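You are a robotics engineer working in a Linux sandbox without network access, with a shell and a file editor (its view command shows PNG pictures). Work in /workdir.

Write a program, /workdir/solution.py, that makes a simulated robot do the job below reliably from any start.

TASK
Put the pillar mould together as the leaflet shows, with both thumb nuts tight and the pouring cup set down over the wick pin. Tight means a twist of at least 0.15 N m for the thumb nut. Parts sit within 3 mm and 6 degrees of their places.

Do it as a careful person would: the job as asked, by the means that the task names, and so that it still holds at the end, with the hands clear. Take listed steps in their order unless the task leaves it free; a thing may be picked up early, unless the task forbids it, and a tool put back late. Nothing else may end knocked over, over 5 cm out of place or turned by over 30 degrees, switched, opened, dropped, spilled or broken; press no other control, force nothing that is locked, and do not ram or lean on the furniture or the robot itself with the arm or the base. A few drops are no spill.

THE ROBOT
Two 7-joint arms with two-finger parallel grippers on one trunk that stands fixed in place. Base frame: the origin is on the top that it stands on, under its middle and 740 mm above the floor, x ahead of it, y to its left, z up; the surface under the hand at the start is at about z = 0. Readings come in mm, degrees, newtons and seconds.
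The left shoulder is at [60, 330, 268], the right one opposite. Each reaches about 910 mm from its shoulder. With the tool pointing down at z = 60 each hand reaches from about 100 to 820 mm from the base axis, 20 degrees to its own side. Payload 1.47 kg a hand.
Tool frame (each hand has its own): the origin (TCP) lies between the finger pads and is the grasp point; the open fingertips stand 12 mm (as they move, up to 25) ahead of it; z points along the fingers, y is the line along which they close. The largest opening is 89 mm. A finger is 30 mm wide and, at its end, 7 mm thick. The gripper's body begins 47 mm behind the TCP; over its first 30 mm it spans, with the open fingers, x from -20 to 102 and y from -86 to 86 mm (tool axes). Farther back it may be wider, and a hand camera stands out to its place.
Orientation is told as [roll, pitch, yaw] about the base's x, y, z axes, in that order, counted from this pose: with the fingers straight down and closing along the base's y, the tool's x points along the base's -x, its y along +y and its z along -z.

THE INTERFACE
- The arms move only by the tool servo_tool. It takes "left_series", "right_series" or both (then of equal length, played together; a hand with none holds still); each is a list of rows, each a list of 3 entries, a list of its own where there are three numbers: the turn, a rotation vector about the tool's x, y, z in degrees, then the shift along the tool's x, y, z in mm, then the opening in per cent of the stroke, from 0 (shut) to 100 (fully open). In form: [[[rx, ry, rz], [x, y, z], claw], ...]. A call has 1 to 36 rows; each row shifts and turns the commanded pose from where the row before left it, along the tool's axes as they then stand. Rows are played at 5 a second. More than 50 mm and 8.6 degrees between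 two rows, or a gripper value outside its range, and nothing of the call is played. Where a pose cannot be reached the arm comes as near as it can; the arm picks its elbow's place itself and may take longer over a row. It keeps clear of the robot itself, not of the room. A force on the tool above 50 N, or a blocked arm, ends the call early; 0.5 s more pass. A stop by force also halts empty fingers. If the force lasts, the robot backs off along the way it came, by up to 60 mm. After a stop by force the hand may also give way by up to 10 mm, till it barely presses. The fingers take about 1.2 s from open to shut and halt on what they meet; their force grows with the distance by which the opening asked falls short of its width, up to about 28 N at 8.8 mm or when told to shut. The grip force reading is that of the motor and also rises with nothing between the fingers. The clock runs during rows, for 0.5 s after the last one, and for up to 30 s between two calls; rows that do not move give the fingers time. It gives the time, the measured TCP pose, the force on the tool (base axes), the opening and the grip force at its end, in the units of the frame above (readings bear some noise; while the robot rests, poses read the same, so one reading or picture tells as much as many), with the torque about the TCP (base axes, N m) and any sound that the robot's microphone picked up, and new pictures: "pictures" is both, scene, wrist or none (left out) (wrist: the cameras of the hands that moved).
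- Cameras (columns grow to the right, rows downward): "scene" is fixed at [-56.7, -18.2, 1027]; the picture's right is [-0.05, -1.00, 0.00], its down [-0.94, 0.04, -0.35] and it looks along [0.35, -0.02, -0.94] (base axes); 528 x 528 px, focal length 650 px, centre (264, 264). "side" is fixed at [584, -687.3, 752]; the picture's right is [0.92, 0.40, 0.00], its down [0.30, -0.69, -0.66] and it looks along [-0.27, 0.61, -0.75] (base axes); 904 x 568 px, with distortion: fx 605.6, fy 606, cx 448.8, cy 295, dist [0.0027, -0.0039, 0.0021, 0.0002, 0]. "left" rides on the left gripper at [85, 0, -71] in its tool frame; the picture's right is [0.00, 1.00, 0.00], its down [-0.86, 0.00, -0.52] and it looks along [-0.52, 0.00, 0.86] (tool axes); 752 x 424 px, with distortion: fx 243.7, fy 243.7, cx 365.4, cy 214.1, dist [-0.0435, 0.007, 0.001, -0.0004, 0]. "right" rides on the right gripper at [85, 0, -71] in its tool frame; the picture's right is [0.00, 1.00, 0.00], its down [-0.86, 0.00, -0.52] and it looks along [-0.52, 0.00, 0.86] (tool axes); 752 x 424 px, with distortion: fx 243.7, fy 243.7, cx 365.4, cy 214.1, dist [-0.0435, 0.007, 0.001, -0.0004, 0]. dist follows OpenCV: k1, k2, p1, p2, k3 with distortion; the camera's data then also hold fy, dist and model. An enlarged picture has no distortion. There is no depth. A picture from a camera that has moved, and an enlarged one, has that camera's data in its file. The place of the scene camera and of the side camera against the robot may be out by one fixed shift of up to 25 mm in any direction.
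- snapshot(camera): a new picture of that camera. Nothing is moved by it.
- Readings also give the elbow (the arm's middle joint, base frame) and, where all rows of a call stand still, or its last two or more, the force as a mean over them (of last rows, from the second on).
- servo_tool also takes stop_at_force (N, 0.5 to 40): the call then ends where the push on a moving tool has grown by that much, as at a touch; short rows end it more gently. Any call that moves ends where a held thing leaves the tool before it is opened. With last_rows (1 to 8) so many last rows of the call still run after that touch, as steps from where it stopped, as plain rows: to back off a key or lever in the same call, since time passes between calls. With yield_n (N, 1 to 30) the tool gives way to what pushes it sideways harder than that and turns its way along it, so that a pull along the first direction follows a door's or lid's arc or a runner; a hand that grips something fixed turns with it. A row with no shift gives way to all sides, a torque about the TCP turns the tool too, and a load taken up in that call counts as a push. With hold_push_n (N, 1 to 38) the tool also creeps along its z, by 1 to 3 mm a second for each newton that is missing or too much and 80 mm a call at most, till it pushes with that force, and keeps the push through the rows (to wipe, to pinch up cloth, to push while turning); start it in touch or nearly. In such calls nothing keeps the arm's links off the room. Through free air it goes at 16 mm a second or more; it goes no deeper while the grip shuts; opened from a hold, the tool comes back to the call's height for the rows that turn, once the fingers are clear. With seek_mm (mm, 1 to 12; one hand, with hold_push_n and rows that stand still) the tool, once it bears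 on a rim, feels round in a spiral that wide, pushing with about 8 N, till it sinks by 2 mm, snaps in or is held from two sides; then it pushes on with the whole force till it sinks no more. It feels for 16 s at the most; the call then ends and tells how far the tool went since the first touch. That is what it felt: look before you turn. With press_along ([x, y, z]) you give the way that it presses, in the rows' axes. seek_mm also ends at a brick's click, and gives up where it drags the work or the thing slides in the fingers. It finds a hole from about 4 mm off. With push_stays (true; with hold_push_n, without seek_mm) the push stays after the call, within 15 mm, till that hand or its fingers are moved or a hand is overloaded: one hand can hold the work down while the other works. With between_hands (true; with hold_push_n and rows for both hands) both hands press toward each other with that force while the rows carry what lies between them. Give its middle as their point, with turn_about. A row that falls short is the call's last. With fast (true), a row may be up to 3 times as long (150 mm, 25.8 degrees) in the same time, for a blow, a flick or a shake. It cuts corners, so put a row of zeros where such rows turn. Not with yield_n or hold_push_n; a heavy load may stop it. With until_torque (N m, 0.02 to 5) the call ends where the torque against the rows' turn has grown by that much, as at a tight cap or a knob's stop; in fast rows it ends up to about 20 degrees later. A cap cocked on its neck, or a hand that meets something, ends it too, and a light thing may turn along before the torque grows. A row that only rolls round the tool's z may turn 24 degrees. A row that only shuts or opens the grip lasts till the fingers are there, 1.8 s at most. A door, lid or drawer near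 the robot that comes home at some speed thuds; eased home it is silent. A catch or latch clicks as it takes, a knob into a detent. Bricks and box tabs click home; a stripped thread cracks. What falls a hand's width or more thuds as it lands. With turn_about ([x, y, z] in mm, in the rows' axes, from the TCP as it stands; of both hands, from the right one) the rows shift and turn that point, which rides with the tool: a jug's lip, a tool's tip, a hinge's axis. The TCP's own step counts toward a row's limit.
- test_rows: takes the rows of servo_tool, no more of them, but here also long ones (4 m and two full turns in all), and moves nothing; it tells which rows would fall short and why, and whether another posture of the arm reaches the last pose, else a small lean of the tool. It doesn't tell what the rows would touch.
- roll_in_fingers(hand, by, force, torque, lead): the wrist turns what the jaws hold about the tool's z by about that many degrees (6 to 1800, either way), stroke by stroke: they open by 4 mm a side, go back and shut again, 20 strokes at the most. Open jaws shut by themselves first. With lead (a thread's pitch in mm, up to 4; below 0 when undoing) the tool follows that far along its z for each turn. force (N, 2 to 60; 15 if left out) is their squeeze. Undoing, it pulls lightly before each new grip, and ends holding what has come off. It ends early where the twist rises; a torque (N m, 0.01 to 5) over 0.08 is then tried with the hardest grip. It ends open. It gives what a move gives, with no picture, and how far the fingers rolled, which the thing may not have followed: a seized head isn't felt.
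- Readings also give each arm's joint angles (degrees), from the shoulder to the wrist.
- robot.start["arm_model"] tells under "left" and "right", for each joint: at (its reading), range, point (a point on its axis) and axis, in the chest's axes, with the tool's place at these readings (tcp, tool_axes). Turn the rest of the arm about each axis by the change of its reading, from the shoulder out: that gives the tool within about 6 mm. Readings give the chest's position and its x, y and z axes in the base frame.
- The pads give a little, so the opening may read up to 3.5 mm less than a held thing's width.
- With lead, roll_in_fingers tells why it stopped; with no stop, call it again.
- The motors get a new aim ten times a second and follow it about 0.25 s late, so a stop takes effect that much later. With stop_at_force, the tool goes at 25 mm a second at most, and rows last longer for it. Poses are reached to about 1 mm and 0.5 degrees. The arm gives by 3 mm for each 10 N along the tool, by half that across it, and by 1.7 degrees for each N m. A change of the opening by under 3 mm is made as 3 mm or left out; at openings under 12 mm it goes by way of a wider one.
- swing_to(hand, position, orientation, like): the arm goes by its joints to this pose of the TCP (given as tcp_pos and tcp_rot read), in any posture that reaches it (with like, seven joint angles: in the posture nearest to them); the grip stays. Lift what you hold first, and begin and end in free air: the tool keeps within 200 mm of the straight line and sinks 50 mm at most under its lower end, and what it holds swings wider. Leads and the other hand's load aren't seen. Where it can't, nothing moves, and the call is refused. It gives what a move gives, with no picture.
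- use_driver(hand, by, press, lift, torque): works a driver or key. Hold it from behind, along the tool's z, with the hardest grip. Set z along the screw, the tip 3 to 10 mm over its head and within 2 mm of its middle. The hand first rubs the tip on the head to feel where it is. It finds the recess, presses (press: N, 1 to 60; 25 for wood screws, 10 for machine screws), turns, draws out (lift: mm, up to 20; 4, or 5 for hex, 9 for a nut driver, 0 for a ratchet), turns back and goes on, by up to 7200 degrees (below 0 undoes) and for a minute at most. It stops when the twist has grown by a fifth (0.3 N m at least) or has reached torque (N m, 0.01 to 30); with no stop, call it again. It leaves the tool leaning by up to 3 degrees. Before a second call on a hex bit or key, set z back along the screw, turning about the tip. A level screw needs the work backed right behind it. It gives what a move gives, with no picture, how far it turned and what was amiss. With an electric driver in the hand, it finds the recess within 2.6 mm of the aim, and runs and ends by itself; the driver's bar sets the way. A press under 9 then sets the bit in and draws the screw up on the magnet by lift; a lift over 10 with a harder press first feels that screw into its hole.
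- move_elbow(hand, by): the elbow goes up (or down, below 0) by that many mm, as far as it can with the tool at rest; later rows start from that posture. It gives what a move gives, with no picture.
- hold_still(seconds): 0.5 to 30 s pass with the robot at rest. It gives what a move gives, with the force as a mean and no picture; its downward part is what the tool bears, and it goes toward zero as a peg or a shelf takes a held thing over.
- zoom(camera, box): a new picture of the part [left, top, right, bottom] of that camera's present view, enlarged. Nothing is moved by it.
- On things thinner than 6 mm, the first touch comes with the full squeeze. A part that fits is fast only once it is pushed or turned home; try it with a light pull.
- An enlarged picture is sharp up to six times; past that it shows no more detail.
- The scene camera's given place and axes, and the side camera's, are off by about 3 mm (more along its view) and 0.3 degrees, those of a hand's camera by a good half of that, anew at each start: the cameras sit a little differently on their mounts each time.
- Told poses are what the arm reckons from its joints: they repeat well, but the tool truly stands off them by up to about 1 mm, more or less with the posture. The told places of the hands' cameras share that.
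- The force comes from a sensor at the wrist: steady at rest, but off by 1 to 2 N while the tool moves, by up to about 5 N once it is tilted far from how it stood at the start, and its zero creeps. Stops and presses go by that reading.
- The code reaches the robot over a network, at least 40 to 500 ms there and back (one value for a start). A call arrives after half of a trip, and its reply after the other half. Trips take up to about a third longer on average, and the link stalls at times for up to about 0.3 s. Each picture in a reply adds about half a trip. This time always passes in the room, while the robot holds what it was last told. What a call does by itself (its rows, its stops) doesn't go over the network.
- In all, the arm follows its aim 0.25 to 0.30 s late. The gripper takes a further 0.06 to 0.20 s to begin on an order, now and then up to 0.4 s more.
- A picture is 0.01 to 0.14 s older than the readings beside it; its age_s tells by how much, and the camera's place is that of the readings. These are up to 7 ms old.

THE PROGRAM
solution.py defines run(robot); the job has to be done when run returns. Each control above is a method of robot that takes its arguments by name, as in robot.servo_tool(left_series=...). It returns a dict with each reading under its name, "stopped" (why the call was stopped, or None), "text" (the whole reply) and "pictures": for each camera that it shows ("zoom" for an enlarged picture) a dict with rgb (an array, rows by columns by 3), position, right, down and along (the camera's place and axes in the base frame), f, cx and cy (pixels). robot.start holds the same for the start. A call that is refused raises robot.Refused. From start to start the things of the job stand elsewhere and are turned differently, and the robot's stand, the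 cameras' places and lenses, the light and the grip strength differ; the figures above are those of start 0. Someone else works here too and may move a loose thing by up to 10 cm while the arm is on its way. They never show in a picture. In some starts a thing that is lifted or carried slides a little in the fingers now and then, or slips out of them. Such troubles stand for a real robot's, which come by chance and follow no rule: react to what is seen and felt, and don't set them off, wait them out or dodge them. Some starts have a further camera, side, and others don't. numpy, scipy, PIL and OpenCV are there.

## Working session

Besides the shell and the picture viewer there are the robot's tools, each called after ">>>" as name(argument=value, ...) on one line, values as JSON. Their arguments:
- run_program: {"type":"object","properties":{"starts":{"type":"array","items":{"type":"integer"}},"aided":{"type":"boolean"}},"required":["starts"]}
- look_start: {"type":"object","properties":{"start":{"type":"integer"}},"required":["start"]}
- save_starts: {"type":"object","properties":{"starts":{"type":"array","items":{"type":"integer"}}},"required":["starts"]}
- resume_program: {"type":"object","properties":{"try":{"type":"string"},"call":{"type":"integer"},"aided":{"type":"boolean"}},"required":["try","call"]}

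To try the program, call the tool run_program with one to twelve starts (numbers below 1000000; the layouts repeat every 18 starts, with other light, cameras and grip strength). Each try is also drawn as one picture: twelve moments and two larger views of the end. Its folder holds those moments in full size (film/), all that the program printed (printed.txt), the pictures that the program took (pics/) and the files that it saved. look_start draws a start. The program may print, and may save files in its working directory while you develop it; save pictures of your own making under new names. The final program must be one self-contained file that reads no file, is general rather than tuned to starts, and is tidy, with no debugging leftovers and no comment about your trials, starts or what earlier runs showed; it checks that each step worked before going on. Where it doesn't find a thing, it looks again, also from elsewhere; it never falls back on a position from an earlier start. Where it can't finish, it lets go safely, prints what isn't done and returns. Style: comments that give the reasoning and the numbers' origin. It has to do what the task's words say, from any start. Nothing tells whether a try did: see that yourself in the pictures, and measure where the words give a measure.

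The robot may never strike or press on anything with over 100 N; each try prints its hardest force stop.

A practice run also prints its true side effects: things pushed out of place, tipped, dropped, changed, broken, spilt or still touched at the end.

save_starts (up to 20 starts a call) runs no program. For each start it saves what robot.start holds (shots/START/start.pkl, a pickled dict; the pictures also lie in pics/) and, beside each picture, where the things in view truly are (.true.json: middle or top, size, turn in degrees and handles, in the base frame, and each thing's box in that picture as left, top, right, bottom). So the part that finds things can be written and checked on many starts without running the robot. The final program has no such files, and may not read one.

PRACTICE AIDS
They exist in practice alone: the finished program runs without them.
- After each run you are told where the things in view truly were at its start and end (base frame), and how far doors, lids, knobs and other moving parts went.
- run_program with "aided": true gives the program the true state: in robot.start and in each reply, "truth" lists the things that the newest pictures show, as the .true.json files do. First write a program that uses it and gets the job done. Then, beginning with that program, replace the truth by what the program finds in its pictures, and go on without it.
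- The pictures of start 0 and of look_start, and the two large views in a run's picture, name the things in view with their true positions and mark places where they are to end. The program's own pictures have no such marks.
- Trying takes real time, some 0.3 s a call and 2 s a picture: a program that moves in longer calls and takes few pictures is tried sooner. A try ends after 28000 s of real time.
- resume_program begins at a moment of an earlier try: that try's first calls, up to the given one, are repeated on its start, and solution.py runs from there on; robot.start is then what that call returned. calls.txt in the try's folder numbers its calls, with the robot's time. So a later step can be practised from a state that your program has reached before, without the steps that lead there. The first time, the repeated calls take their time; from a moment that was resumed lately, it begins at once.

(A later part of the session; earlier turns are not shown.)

View /workdir/v/a.png

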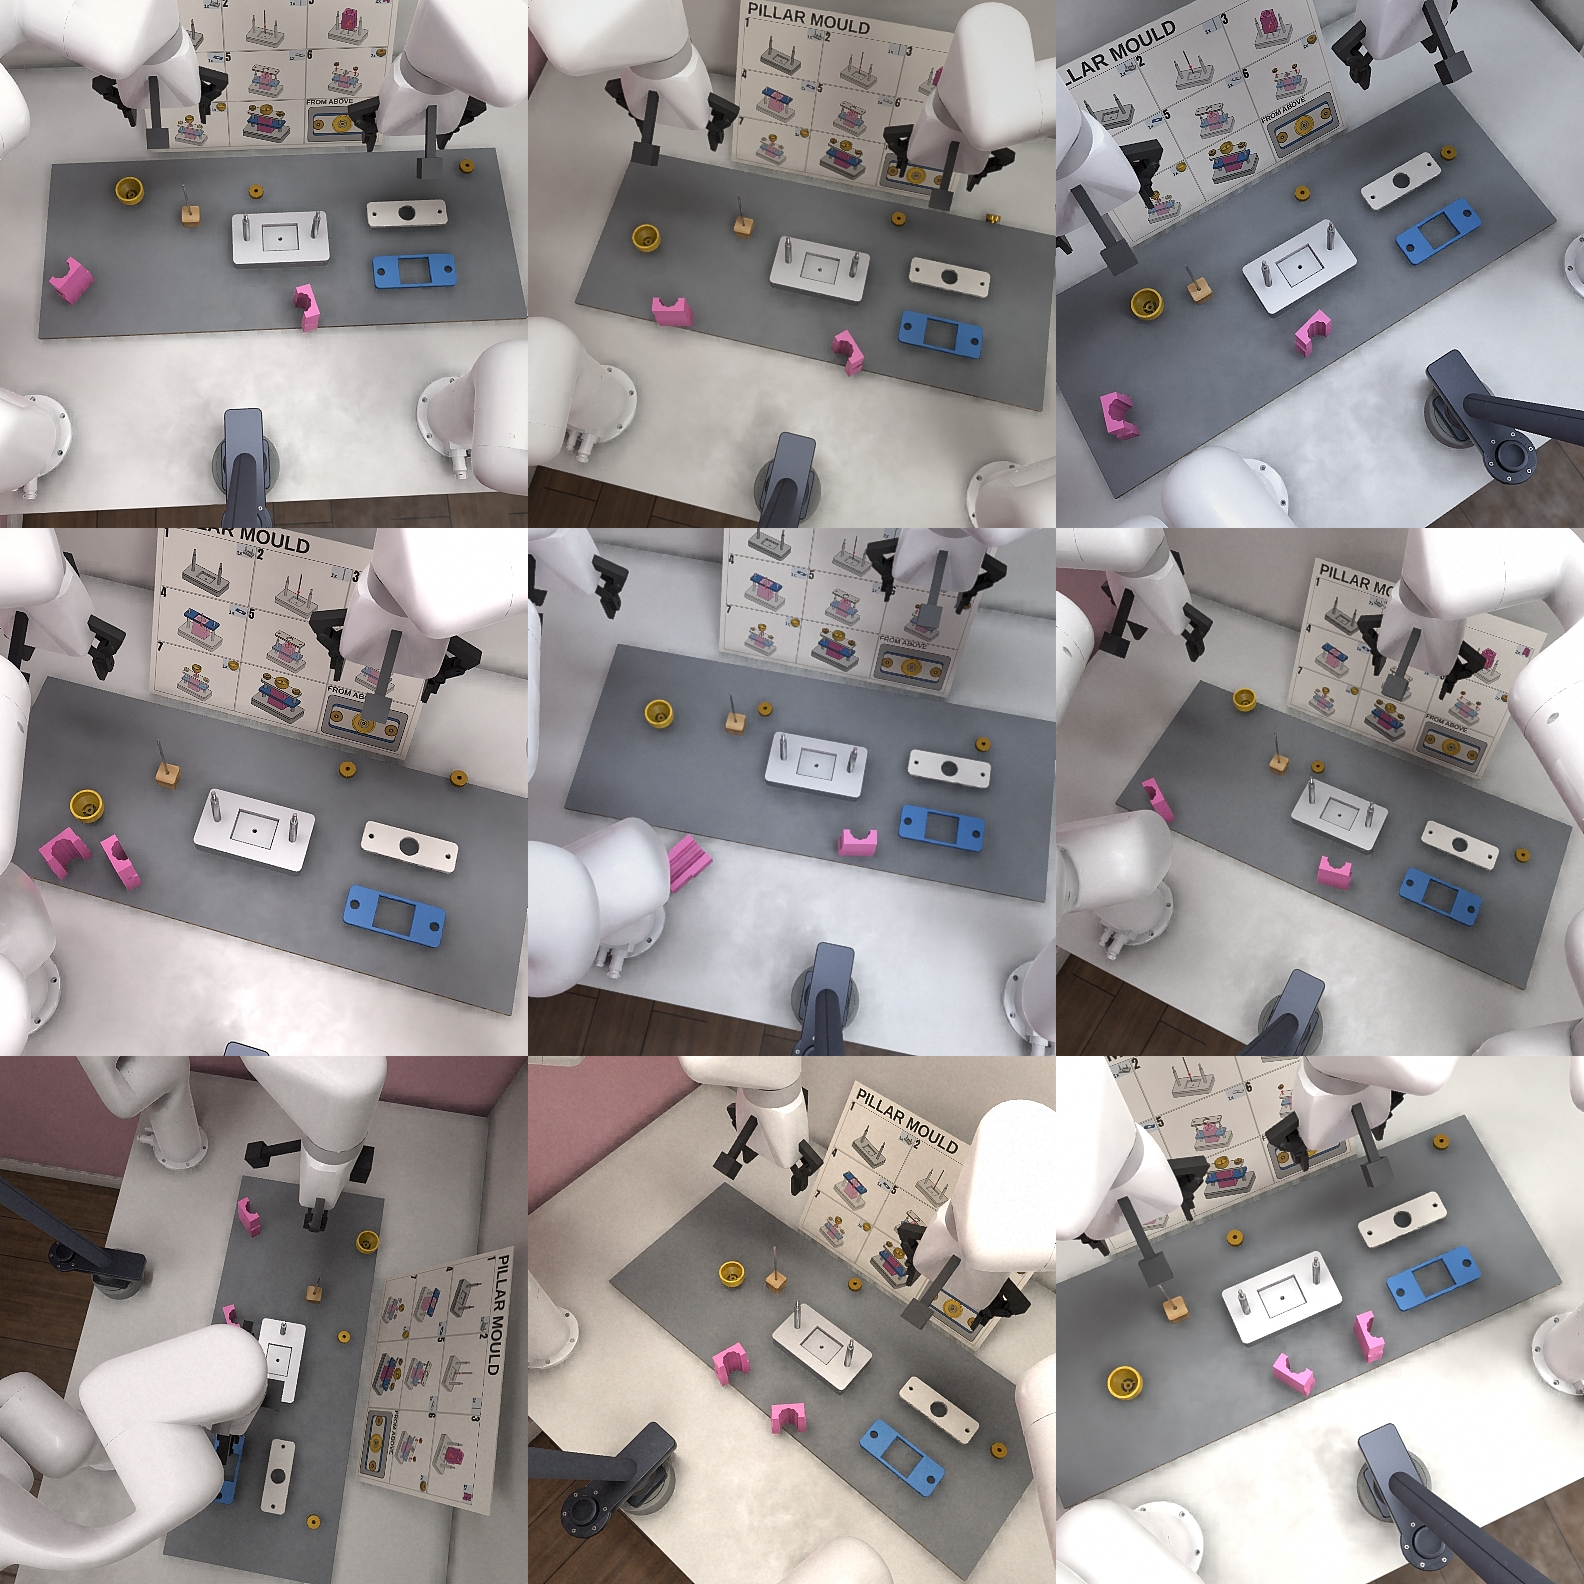

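View /workdir/v/b.png

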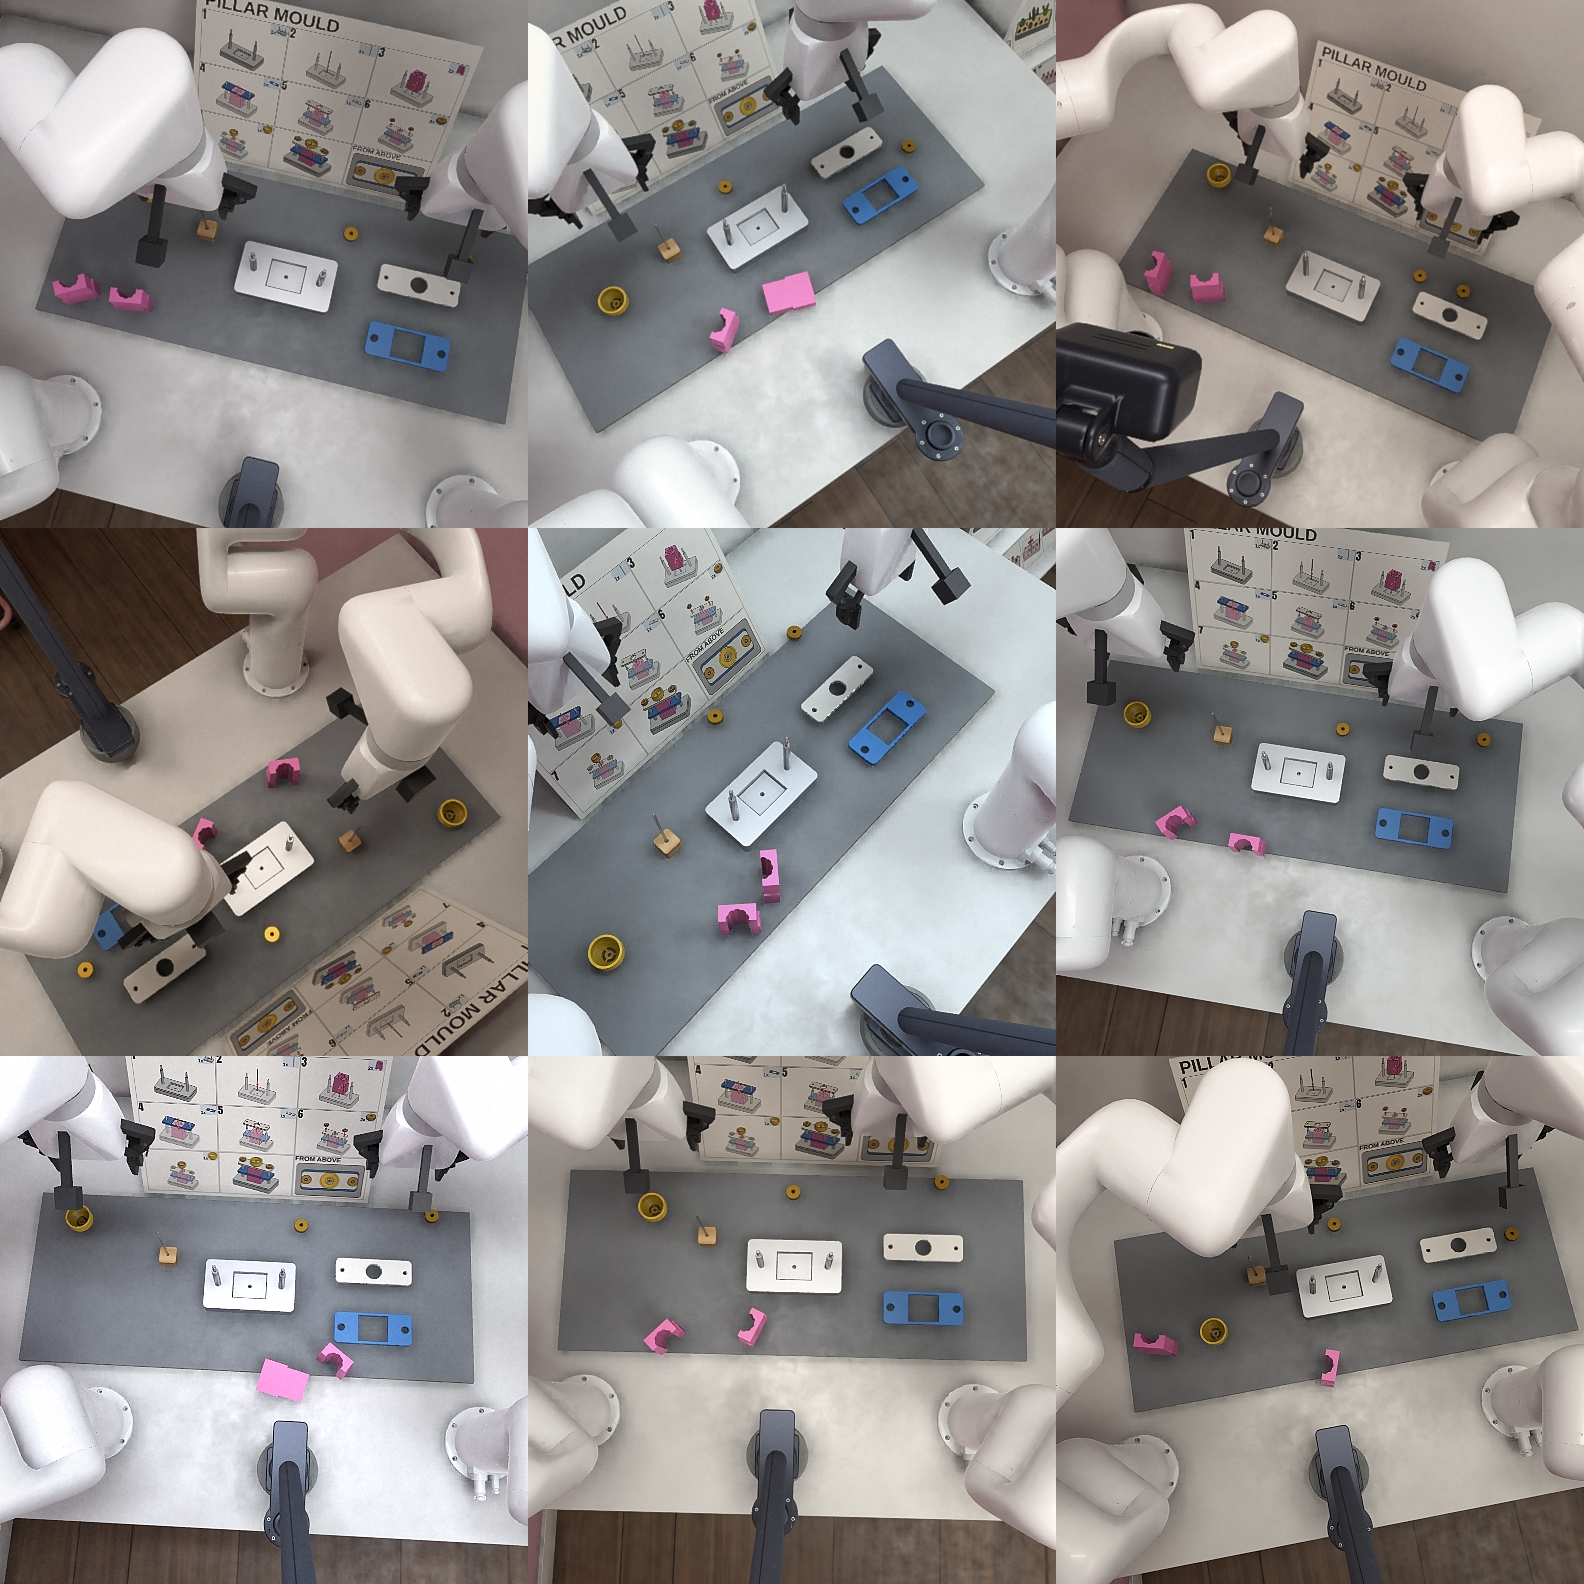

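```bash
cd /workdir; cat > solution.py <<'EOF'
import numpy as np, pickle
from scipy.spatial.transform import Rotation as Rot
from PIL import Image
R0=np.diag([-1.,1.,-1.])
def run(robot):
    s=robot.start
    print([m for m in dir(robot) if not m.startswith('_')])
    r=robot.swing_to(hand='left',position=[330,400,330],orientation=[0,0,0])
    print(r['text'])
    r=robot.swing_to(hand='right',position=[330,-450,330],orientation=[0,0,0])
    print(r['text'])
    r=robot.snapshot(camera='scene')
    print(r['text'], r.keys())
    for b in ([145,0,275,80],[225,0,355,80],[290,0,420,80],[145,40,235,130],[220,35,310,125],[305,35,395,125],[145,90,235,160],[220,85,310,160],[300,85,400,160],[225,190,335,290],[360,190,470,300],[100,165,210,235],[280,270,340,340],[40,250,105,315]):
        r=robot.zoom(camera='scene',box=b)
    print(r['text'], {k:(v if k!='rgb' else v.shape) for k,v in r['pictures']['zoom'].items()})
    for b in ([560,130,780,290],[540,280,760,450],[410,210,530,350],[330,335,490,465],[440,490,500,530],[500,180,600,265],[365,240,425,305]):
        r=robot.zoom(camera='side',box=b)
EOF
```

```text
(no output)
```

>>> run_program(starts=[0], aided=true)

```text
start 0: the program ran to its end; ended at 15 s after 24 calls; force stops 0; side effects: none; picture: runs/002_start0/film.png
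truly, at the start (base frame, mm): wick pin middle [413.0, 80.0, 75.0], turned -90.0 degrees; mould half middle [295.0, 269.0, 49.0], turned 142.0 degrees; mould half middle [234.0, -104.0, 49.0], turned -166.0 degrees; clamp collar middle [298.0, -290.0, 21.0], turned -90.0 degrees; top plate middle [403.0, -290.0, 21.0], turned -90.0 degrees; pouring cup middle [461.0, 184.0, 25.0], turned 28.0 degrees; thumb nut middle [457.0, -33.0, 16.0], turned 145.0 degrees; thumb nut middle [491.0, -408.0, 16.0], turned 124.0 degrees; pillar mould leaflet middle [646.0, -57.0, 133.0], turned -90.0 degrees; mould base middle [363.0, -70.0, 70.0], turned -90.0 degrees; grey work board middle [373.0, -70.0, 17.0], turned -90.0 degrees
truly, at the end (base frame, mm): wick pin middle [413.0, 80.0, 75.0], turned -90.0 degrees; mould half middle [295.0, 269.0, 49.0], turned 142.0 degrees; mould half middle [234.0, -104.0, 49.0], turned -166.0 degrees; clamp collar middle [298.0, -290.0, 21.0], turned -90.0 degrees; top plate middle [403.0, -290.0, 21.0], turned -90.0 degrees; pouring cup middle [461.0, 184.0, 25.0], turned 28.0 degrees; thumb nut middle [457.0, -33.0, 16.0], turned 145.0 degrees; thumb nut middle [491.0, -408.0, 16.0], turned 124.0 degrees
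['Refused', 'start']
t: 2.8
left_tcp_pos: [340.9, 382.9, 339.5]
left_tcp_rot: [1.2, -1.2, 0.5]
left_ft_force: [0.0, 0.1, -0.2]
left_torque: [-0.02, -0.01, 0.0]
left_width: 88.7
left_gripper_force: 0.1
left_joint angles: [38.3, -48.0, -29.8, 131.2, -23.2, 91.7, -163.2]
left_elbow: [-70.9, 467.1, 498.0]
right_tcp_pos: [399.6, -233.6, 279.8]
right_tcp_rot: [-0.1, 0.0, 0.0]
right_ft_force: [0.1, 0.1, 0.1]
right_torque: [-0.02, 0.02, 0.0]
right_width: 88.7
right_gripper_force: 0.1
right_joint angles: [76.8, -39.5, -46.9, 130.4, -28.2, 80.3, -137.5]
right_elbow: [61.2, -493.1, 517.0]
the left forearm leant on something, up to 74 N
chest position: [-0.1, -0.2, 268.0]
chest axes: [[1.0, 0.0, 0.0], [0.0, 1.0, 0.0], [0.0, 0.0, 1.0]]
hardest press of base, trunk or arm so far: 72 N
stops so far: 1
stopped (left hand): the arm was blocked (forearm on something outside); the commanded pose is now the measured one
t: 5.2
left_tcp_pos: [340.7, 383.1, 339.5]
left_tcp_rot: [1.2, -1.2, 0.5]
left_ft_force: [-0.1, -0.2, 0.0]
left_torque: [0.03, -0.02, 0.0]
left_width: 88.7
left_gripper_force: 0.0
left_joint angles: [38.3, -48.1, -29.9, 131.2, -23.2, 91.7, -163.2]
left_elbow: [-70.9, 467.1, 498.0]
right_tcp_pos: [330.7, -449.0, 330.1]
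right_tcp_rot: [0.0, 0.0, 0.0]
right_ft_force: [0.1, 0.2, 0.0]
right_torque: [-0.02, 0.01, 0.0]
right_width: 88.7
right_gripper_force: 0.1
right_joint angles: [56.1, -64.4, -42.3, 127.9, -39.0, 105.1, -157.2]
right_elbow: [-48.0, -555.0, 429.9]
chest position: [-0.1, -0.2, 268.0]
chest axes: [[1.0, 0.0, 0.0], [0.0, 1.0, 0.0], [0.0, 0.0, 1.0]]
hardest press of base, trunk or arm so far: 72 N
stops so far: 1
taken dict_keys(['stopped', 'text', 'taken', 'truth', 'pictures'])
8.12 times; it has an f, cx and cy of its own {'position': array([ -56.7,  -18.2, 1027. ]), 'right': array([-0.0479, -0.9989,  0.    ]), 'down': array([-0.9359,  0.0449, -0.3494]), 'along': array([ 0.349 , -0.0167, -0.937 ]), 'f': 5280.9, 'cx': 1819.6, 'cy': 113.7, 'age_s': 0.071, 'rgb': (528, 528, 3)}
```

View /workdir/runs/002_start0/film.png

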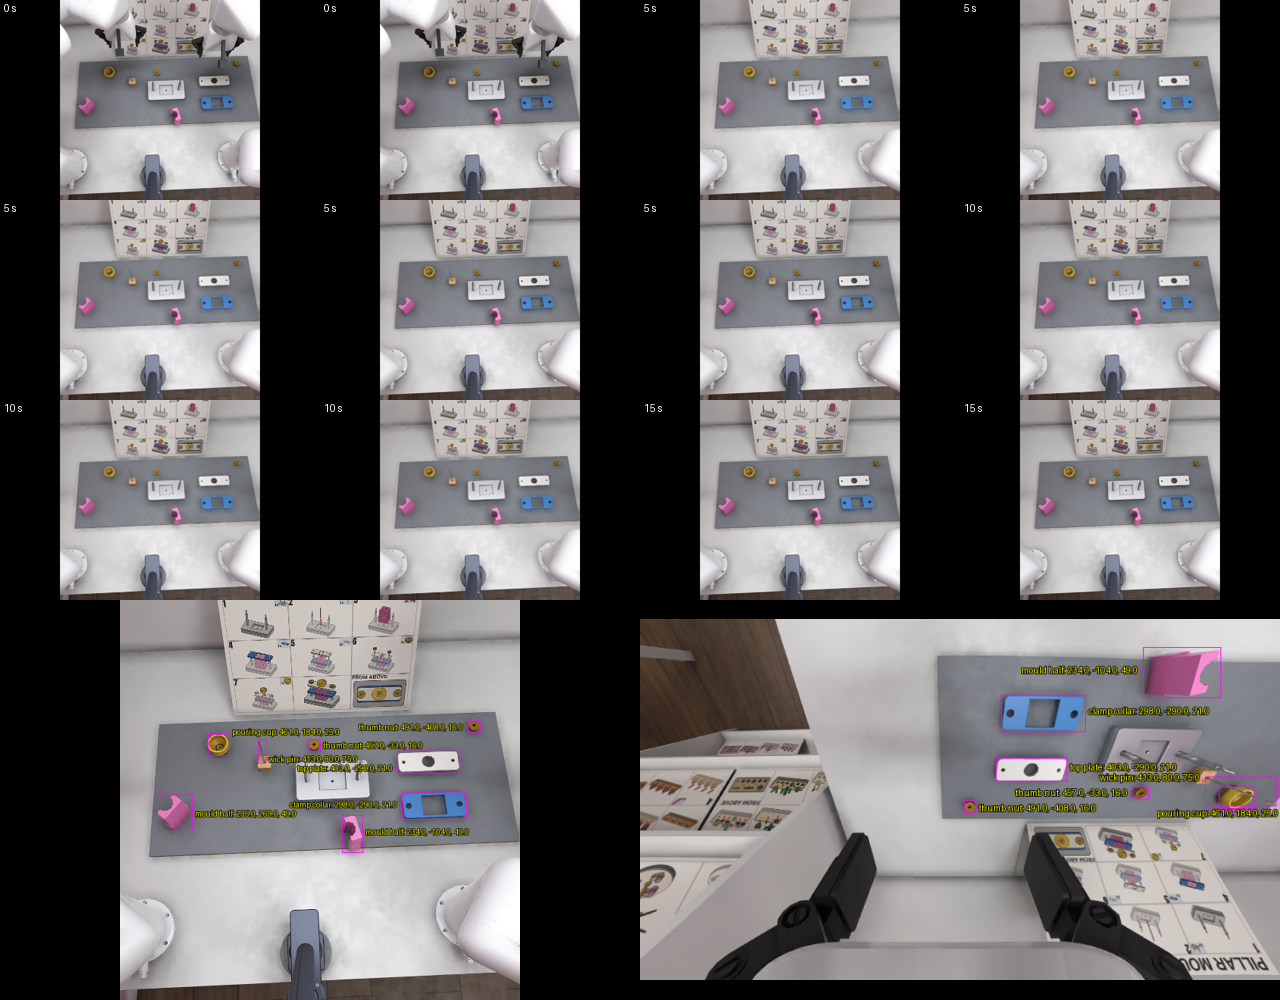

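```bash
cd /workdir; ls -R runs/002_start0 | head -120; cat runs/002_start0/calls.txt
```

```text
runs/002_start0:
calls.txt
film
film.png
pics
printed.txt
solution.py

runs/002_start0/film:
00_0s.png
01_0s.png
02_5s.png
03_5s.png
04_5s.png
05_5s.png
06_5s.png
07_10s.png
08_10s.png
09_10s.png
10_15s.png
11_15s.png

runs/002_start0/pics:
000_left.json
000_left.png
000_right.json
000_right.png
000_scene.json
000_scene.png
000_side.json
000_side.png
004_scene.json
004_scene.png
005_zoom.json
005_zoom.png
006_zoom.json
006_zoom.png
007_zoom.json
007_zoom.png
008_zoom.json
008_zoom.png
009_zoom.json
009_zoom.png
010_zoom.json
010_zoom.png
011_zoom.json
011_zoom.png
012_zoom.json
012_zoom.png
013_zoom.json
013_zoom.png
014_zoom.json
014_zoom.png
015_zoom.json
015_zoom.png
017_zoom.json
017_zoom.png
018_zoom.json
018_zoom.png
019_zoom.json
019_zoom.png
020_zoom.json
020_zoom.png
021_zoom.json
021_zoom.png
022_zoom.json
022_zoom.png
023_zoom.json
023_zoom.png
024_zoom.json
024_zoom.png
025_zoom.json
025_zoom.png
026_zoom.json
026_zoom.png
1 2.8 s swing_to
2 5.2 s swing_to
3 5.5 s snapshot
4 5.9 s zoom
5 6.4 s zoom
6 6.8 s zoom
7 7.3 s zoom
8 7.7 s zoom
9 8.2 s zoom
10 8.6 s zoom
11 9.1 s zoom
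12 9.6 s zoom
13 10.0 s zoom
14 10.5 s zoom
15 10.9 s zoom
16 11.3 s zoom
17 11.8 s zoom
18 12.2 s zoom
19 12.7 s zoom
20 13.2 s zoom
21 13.6 s zoom
22 14.1 s zoom
23 14.5 s zoom
24 15.0 s zoom
```

```bash
cd /workdir; cat > mont.py <<'EOF'
import sys
from PIL import Image, ImageDraw
def mont(files,out,cols=3,w=528,h=None):
    ims=[Image.open(f).convert('RGB') if isinstance(f,str) else Image.fromarray(f) for f in files]
    ims=[im.resize((w,int(im.height*w/im.width)),Image.LANCZOS) for im in ims]
    H=h or max(im.height for im in ims)
    rows=(len(ims)+cols-1)//cols
    M=Image.new('RGB',(cols*w,rows*H))
    d=ImageDraw.Draw(M)
    for i,im in enumerate(ims):
        M.paste(im,((i%cols)*w,(i//cols)*H))
        if isinstance(files[i],str): d.text(((i%cols)*w+3,(i//cols)*H+3),files[i].split('/')[-1],fill=(255,255,0))
    M.save(out)
if __name__=='__main__':
    mont(sys.argv[4:],sys.argv[1],int(sys.argv[2]),int(sys.argv[3]))
EOF
P=runs/002_start0/pics; python3 mont.py v/a.png 3 528 $P/00[5-9]_zoom.png $P/01[0-3]_zoom.png;  python3 mont.py v/b.png 3 528 $P/01[4-9]_zoom.png $P/02*_zoom.png
```

```text
(no output)
```

View /workdir/v/a.png

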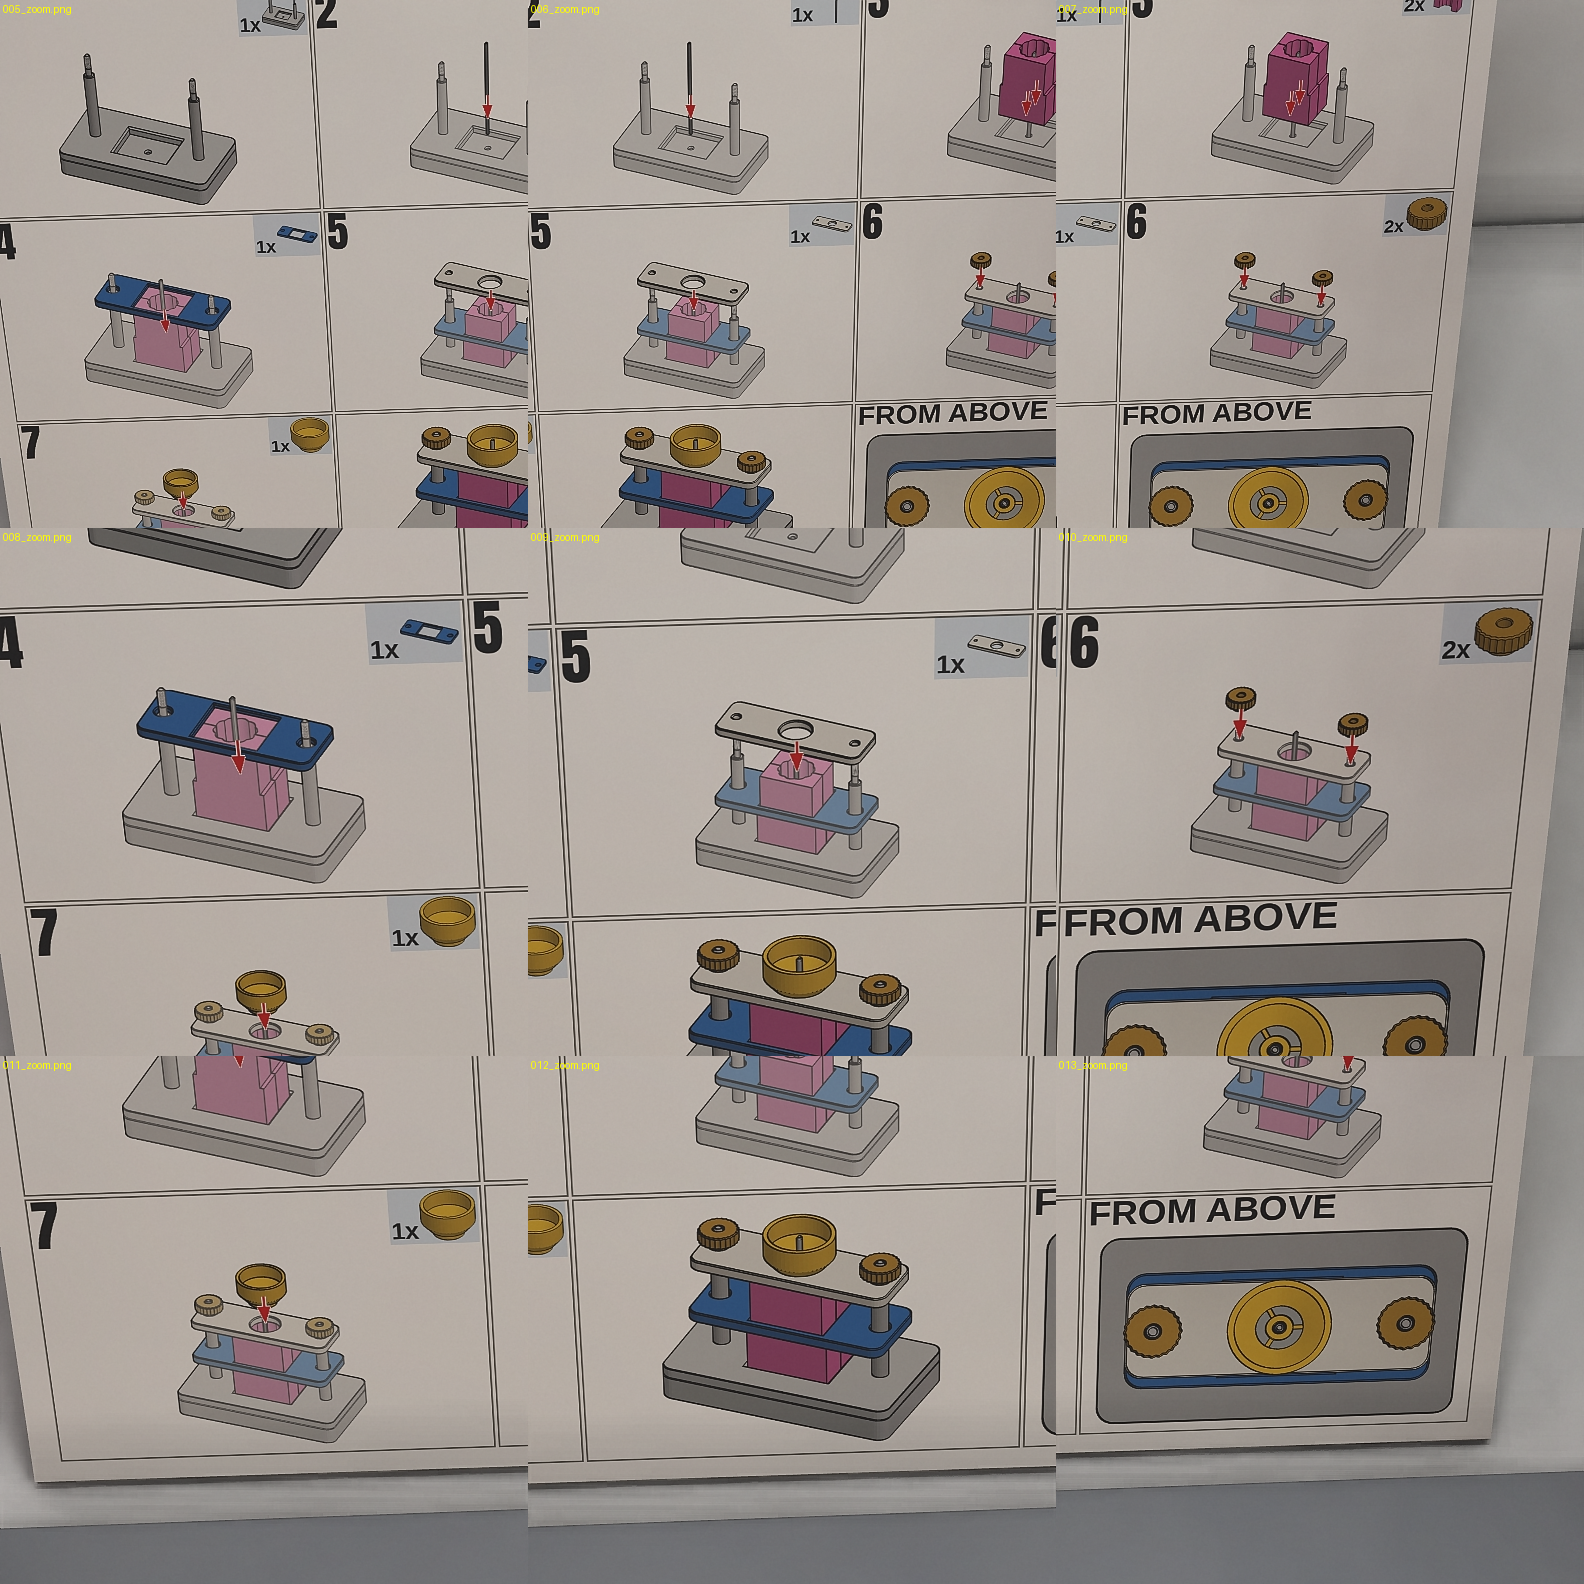

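View /workdir/v/b.png

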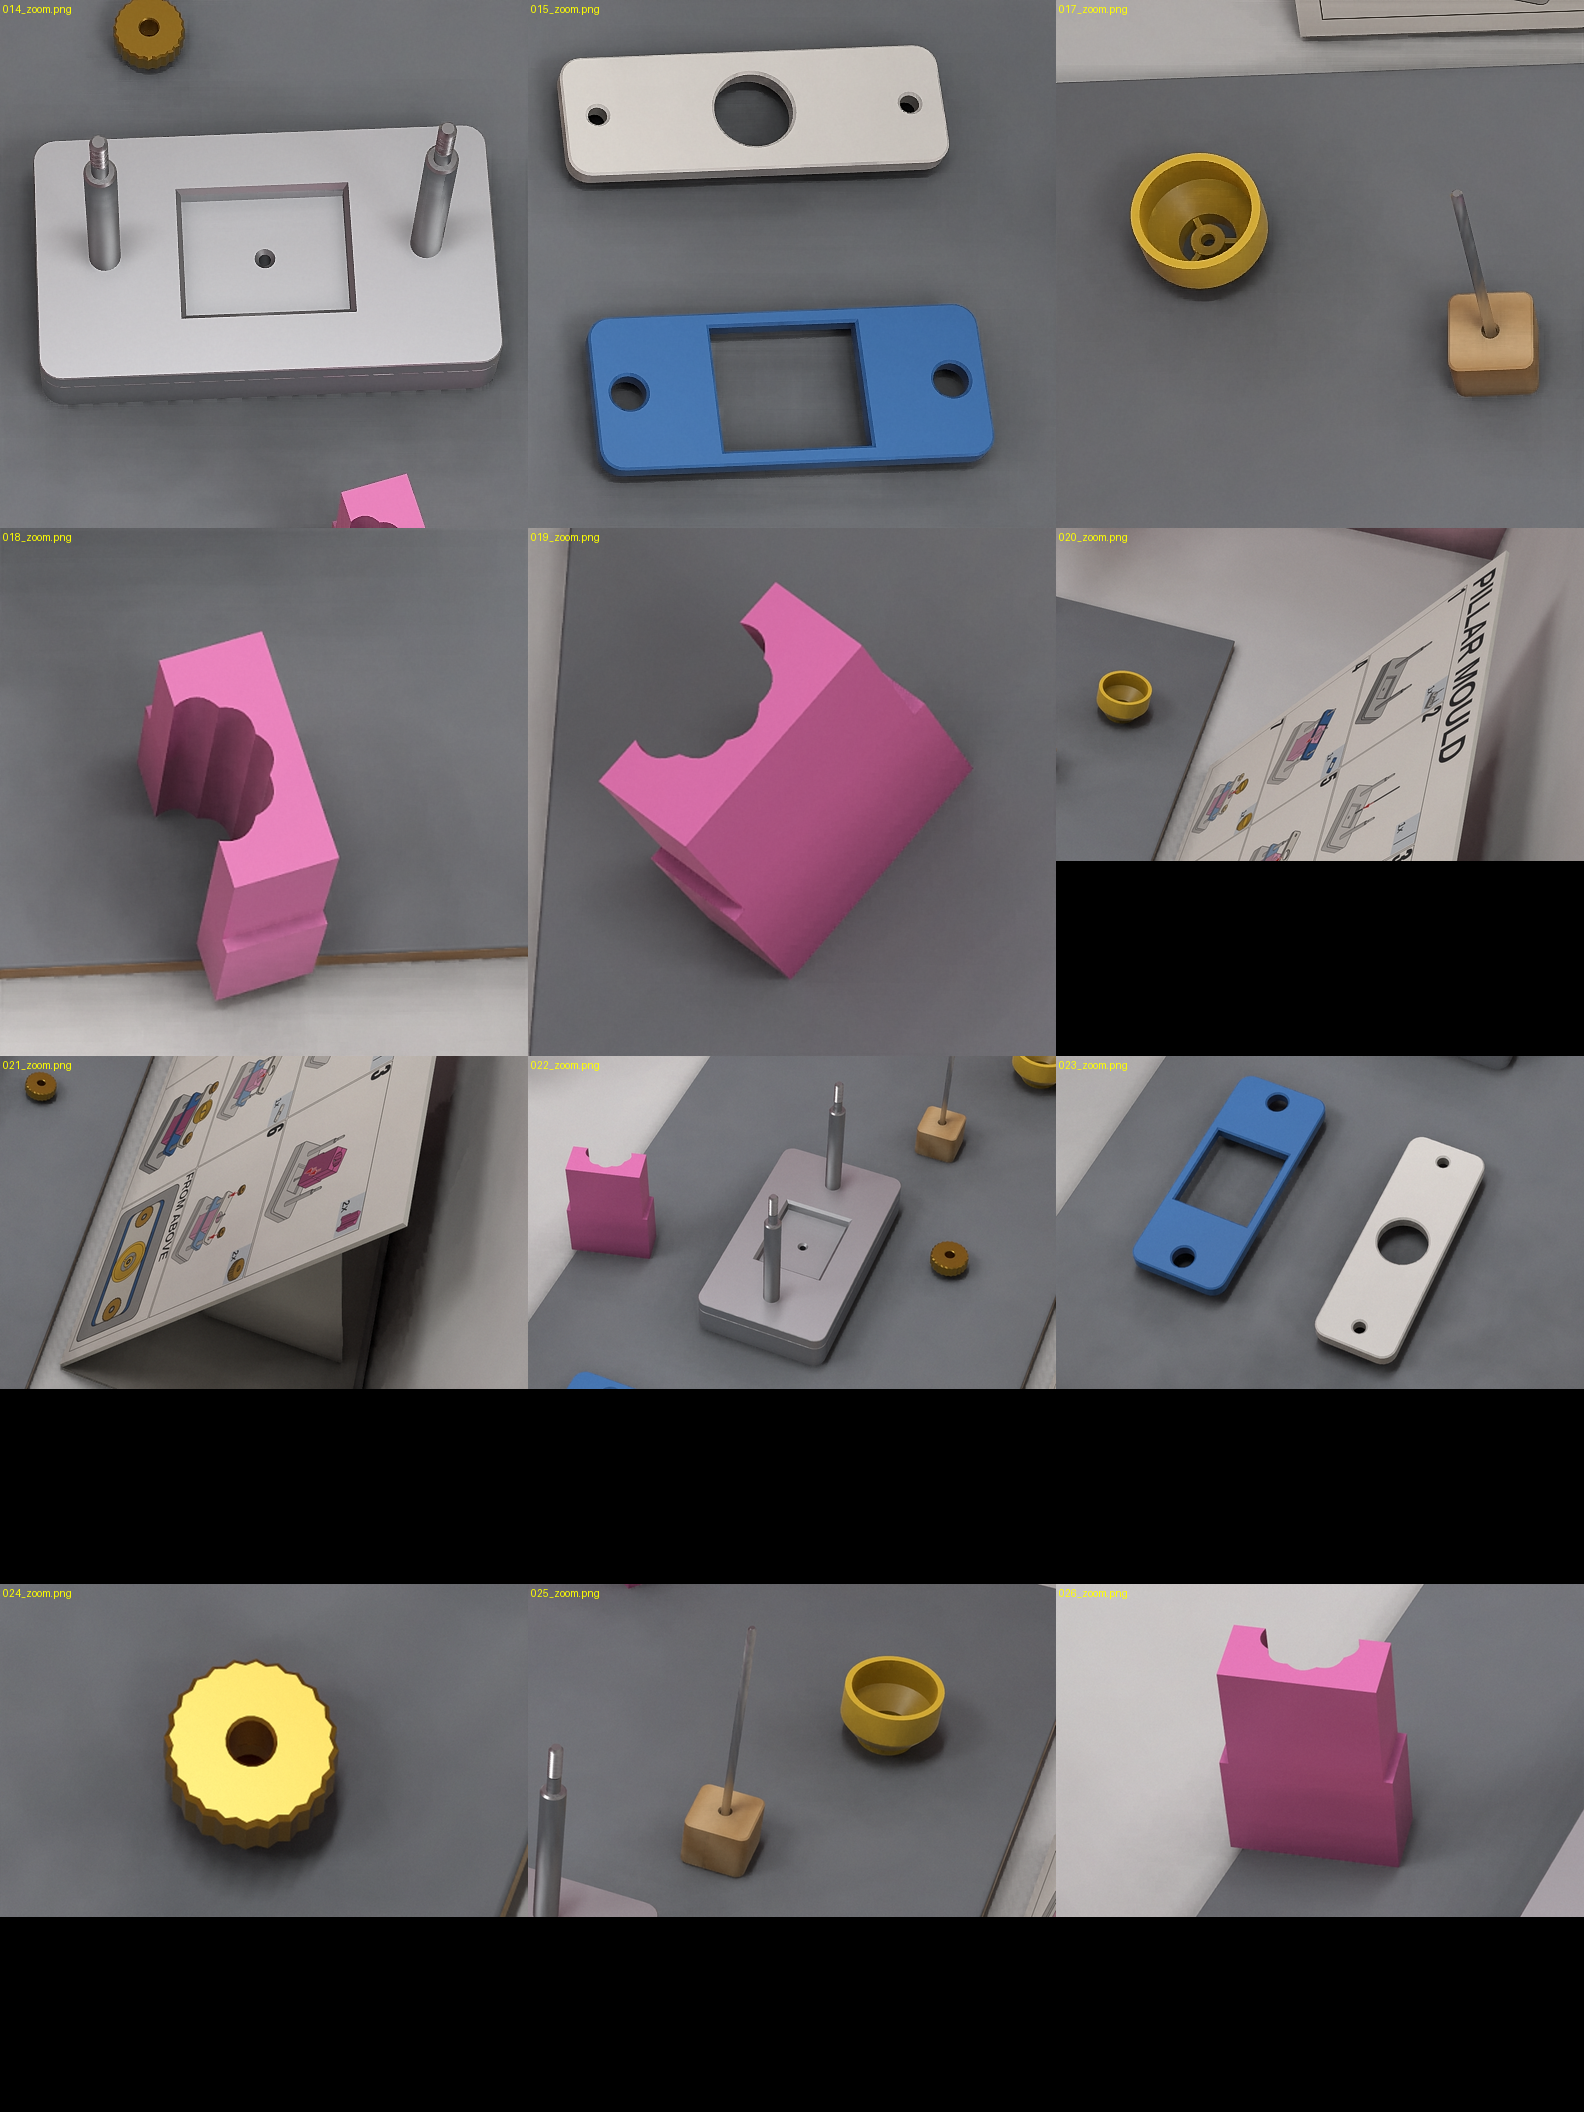

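```bash
cd /workdir
cat > dev.py <<'EOF'
import numpy as np, cv2, json, pickle
from PIL import Image, ImageDraw
def load(path):
    c=json.load(open(path.replace('.png','.json')))
    for k in ('position','right','down','along','dist'):
        if k in c: c[k]=np.array(c[k],float)
    c['rgb']=np.array(Image.open(path).convert('RGB'))
    return c
def start(s): return pickle.load(open(f'/workdir/shots/{s}/start.pkl','rb'))
def truth(s):
    T={}
    for c in ['scene','left','right','side']:
        for th in json.load(open(f'/workdir/shots/{s}/pics/000_{c}.true.json'))['things']:
            T[(th['name'],tuple(th['centre']))]=th
    return list(T.values())
def axes(c):
    M=np.array([c['right'],c['down'],c['along']],float)
    u,_,vt=np.linalg.svd(M); return u@vt
def proj(c,P):
    q=(np.asarray(P,float)-c['position'])@axes(c).T
    x=q[...,0]/q[...,2]; y=q[...,1]/q[...,2]
    bad=q[...,2]<=0
    if 'dist' in c:
        k1,k2,p1,p2,k3=c['dist']; r2=x*x+y*y; g=1+k1*r2+k2*r2**2+k3*r2**3
        x,y=x*g+2*p1*x*y+p2*(r2+2*x*x), y*g+p1*(r2+2*y*y)+2*p2*x*y
    u=np.stack([c['f']*x+c['cx'],c.get('fy',c['f'])*y+c['cy']],-1)
    u[bad]=-1e4
    return u
def ray(c,uv):
    uv=np.asarray(uv,float).reshape(-1,2)
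    K=np.array([[c['f'],0,c['cx']],[0,c.get('fy',c['f']),c['cy']],[0,0,1]])
    n=cv2.undistortPoints(uv.reshape(-1,1,2),K,c.get('dist',np.zeros(5))).reshape(-1,2)
    d=np.c_[n,np.ones(len(n))]@axes(c)
    return d/np.linalg.norm(d,axis=1,keepdims=True)
def onz(c,uv,z):
    d=ray(c,uv); return c['position']+d*((z-c['position'][2])/d[:,2])[:,None]
def ortho(c,z,x0,x1,y0,y1,res):
    # rows: x descending, cols: y descending
    xs=np.arange(x1,x0,-res); ys=np.arange(y1,y0,-res)
    X,Y=np.meshgrid(xs,ys,indexing='ij')
    u=proj(c,np.stack([X,Y,np.full_like(X,z,dtype=float)],-1)).astype(np.float32)
    return cv2.remap(c['rgb'],u[...,0],u[...,1],cv2.INTER_CUBIC)
EOF
python3 -c "
from dev import *
from mont import mont
ims=[]
for s in range(18):
    d=start(s)
    o=np.hstack([ortho(d['pictures']['left'],0,-100,1000,0,1300,5),ortho(d['pictures']['right'],0,-100,1000,-1300,0,5)])
    o=np.ascontiguousarray(o)
    for y in range(-1200,1300,200):
        c=int((1300-y)/5); cv2.line(o,(c,0),(c,8),(0,255,0)); cv2.putText(o,str(y//100),(c-4,20),0,0.35,(0,255,0))
    cv2.putText(o,'s%d'%s,(5,210),0,0.6,(255,255,0))
    ims.append(o)
mont(ims,'v/a.png',3,520)
ims=[start(s)['pictures']['side']['rgb'] for s in range(18)]
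mont(ims,'v/b.png',4,400)
"
```

```text
(no output)
```

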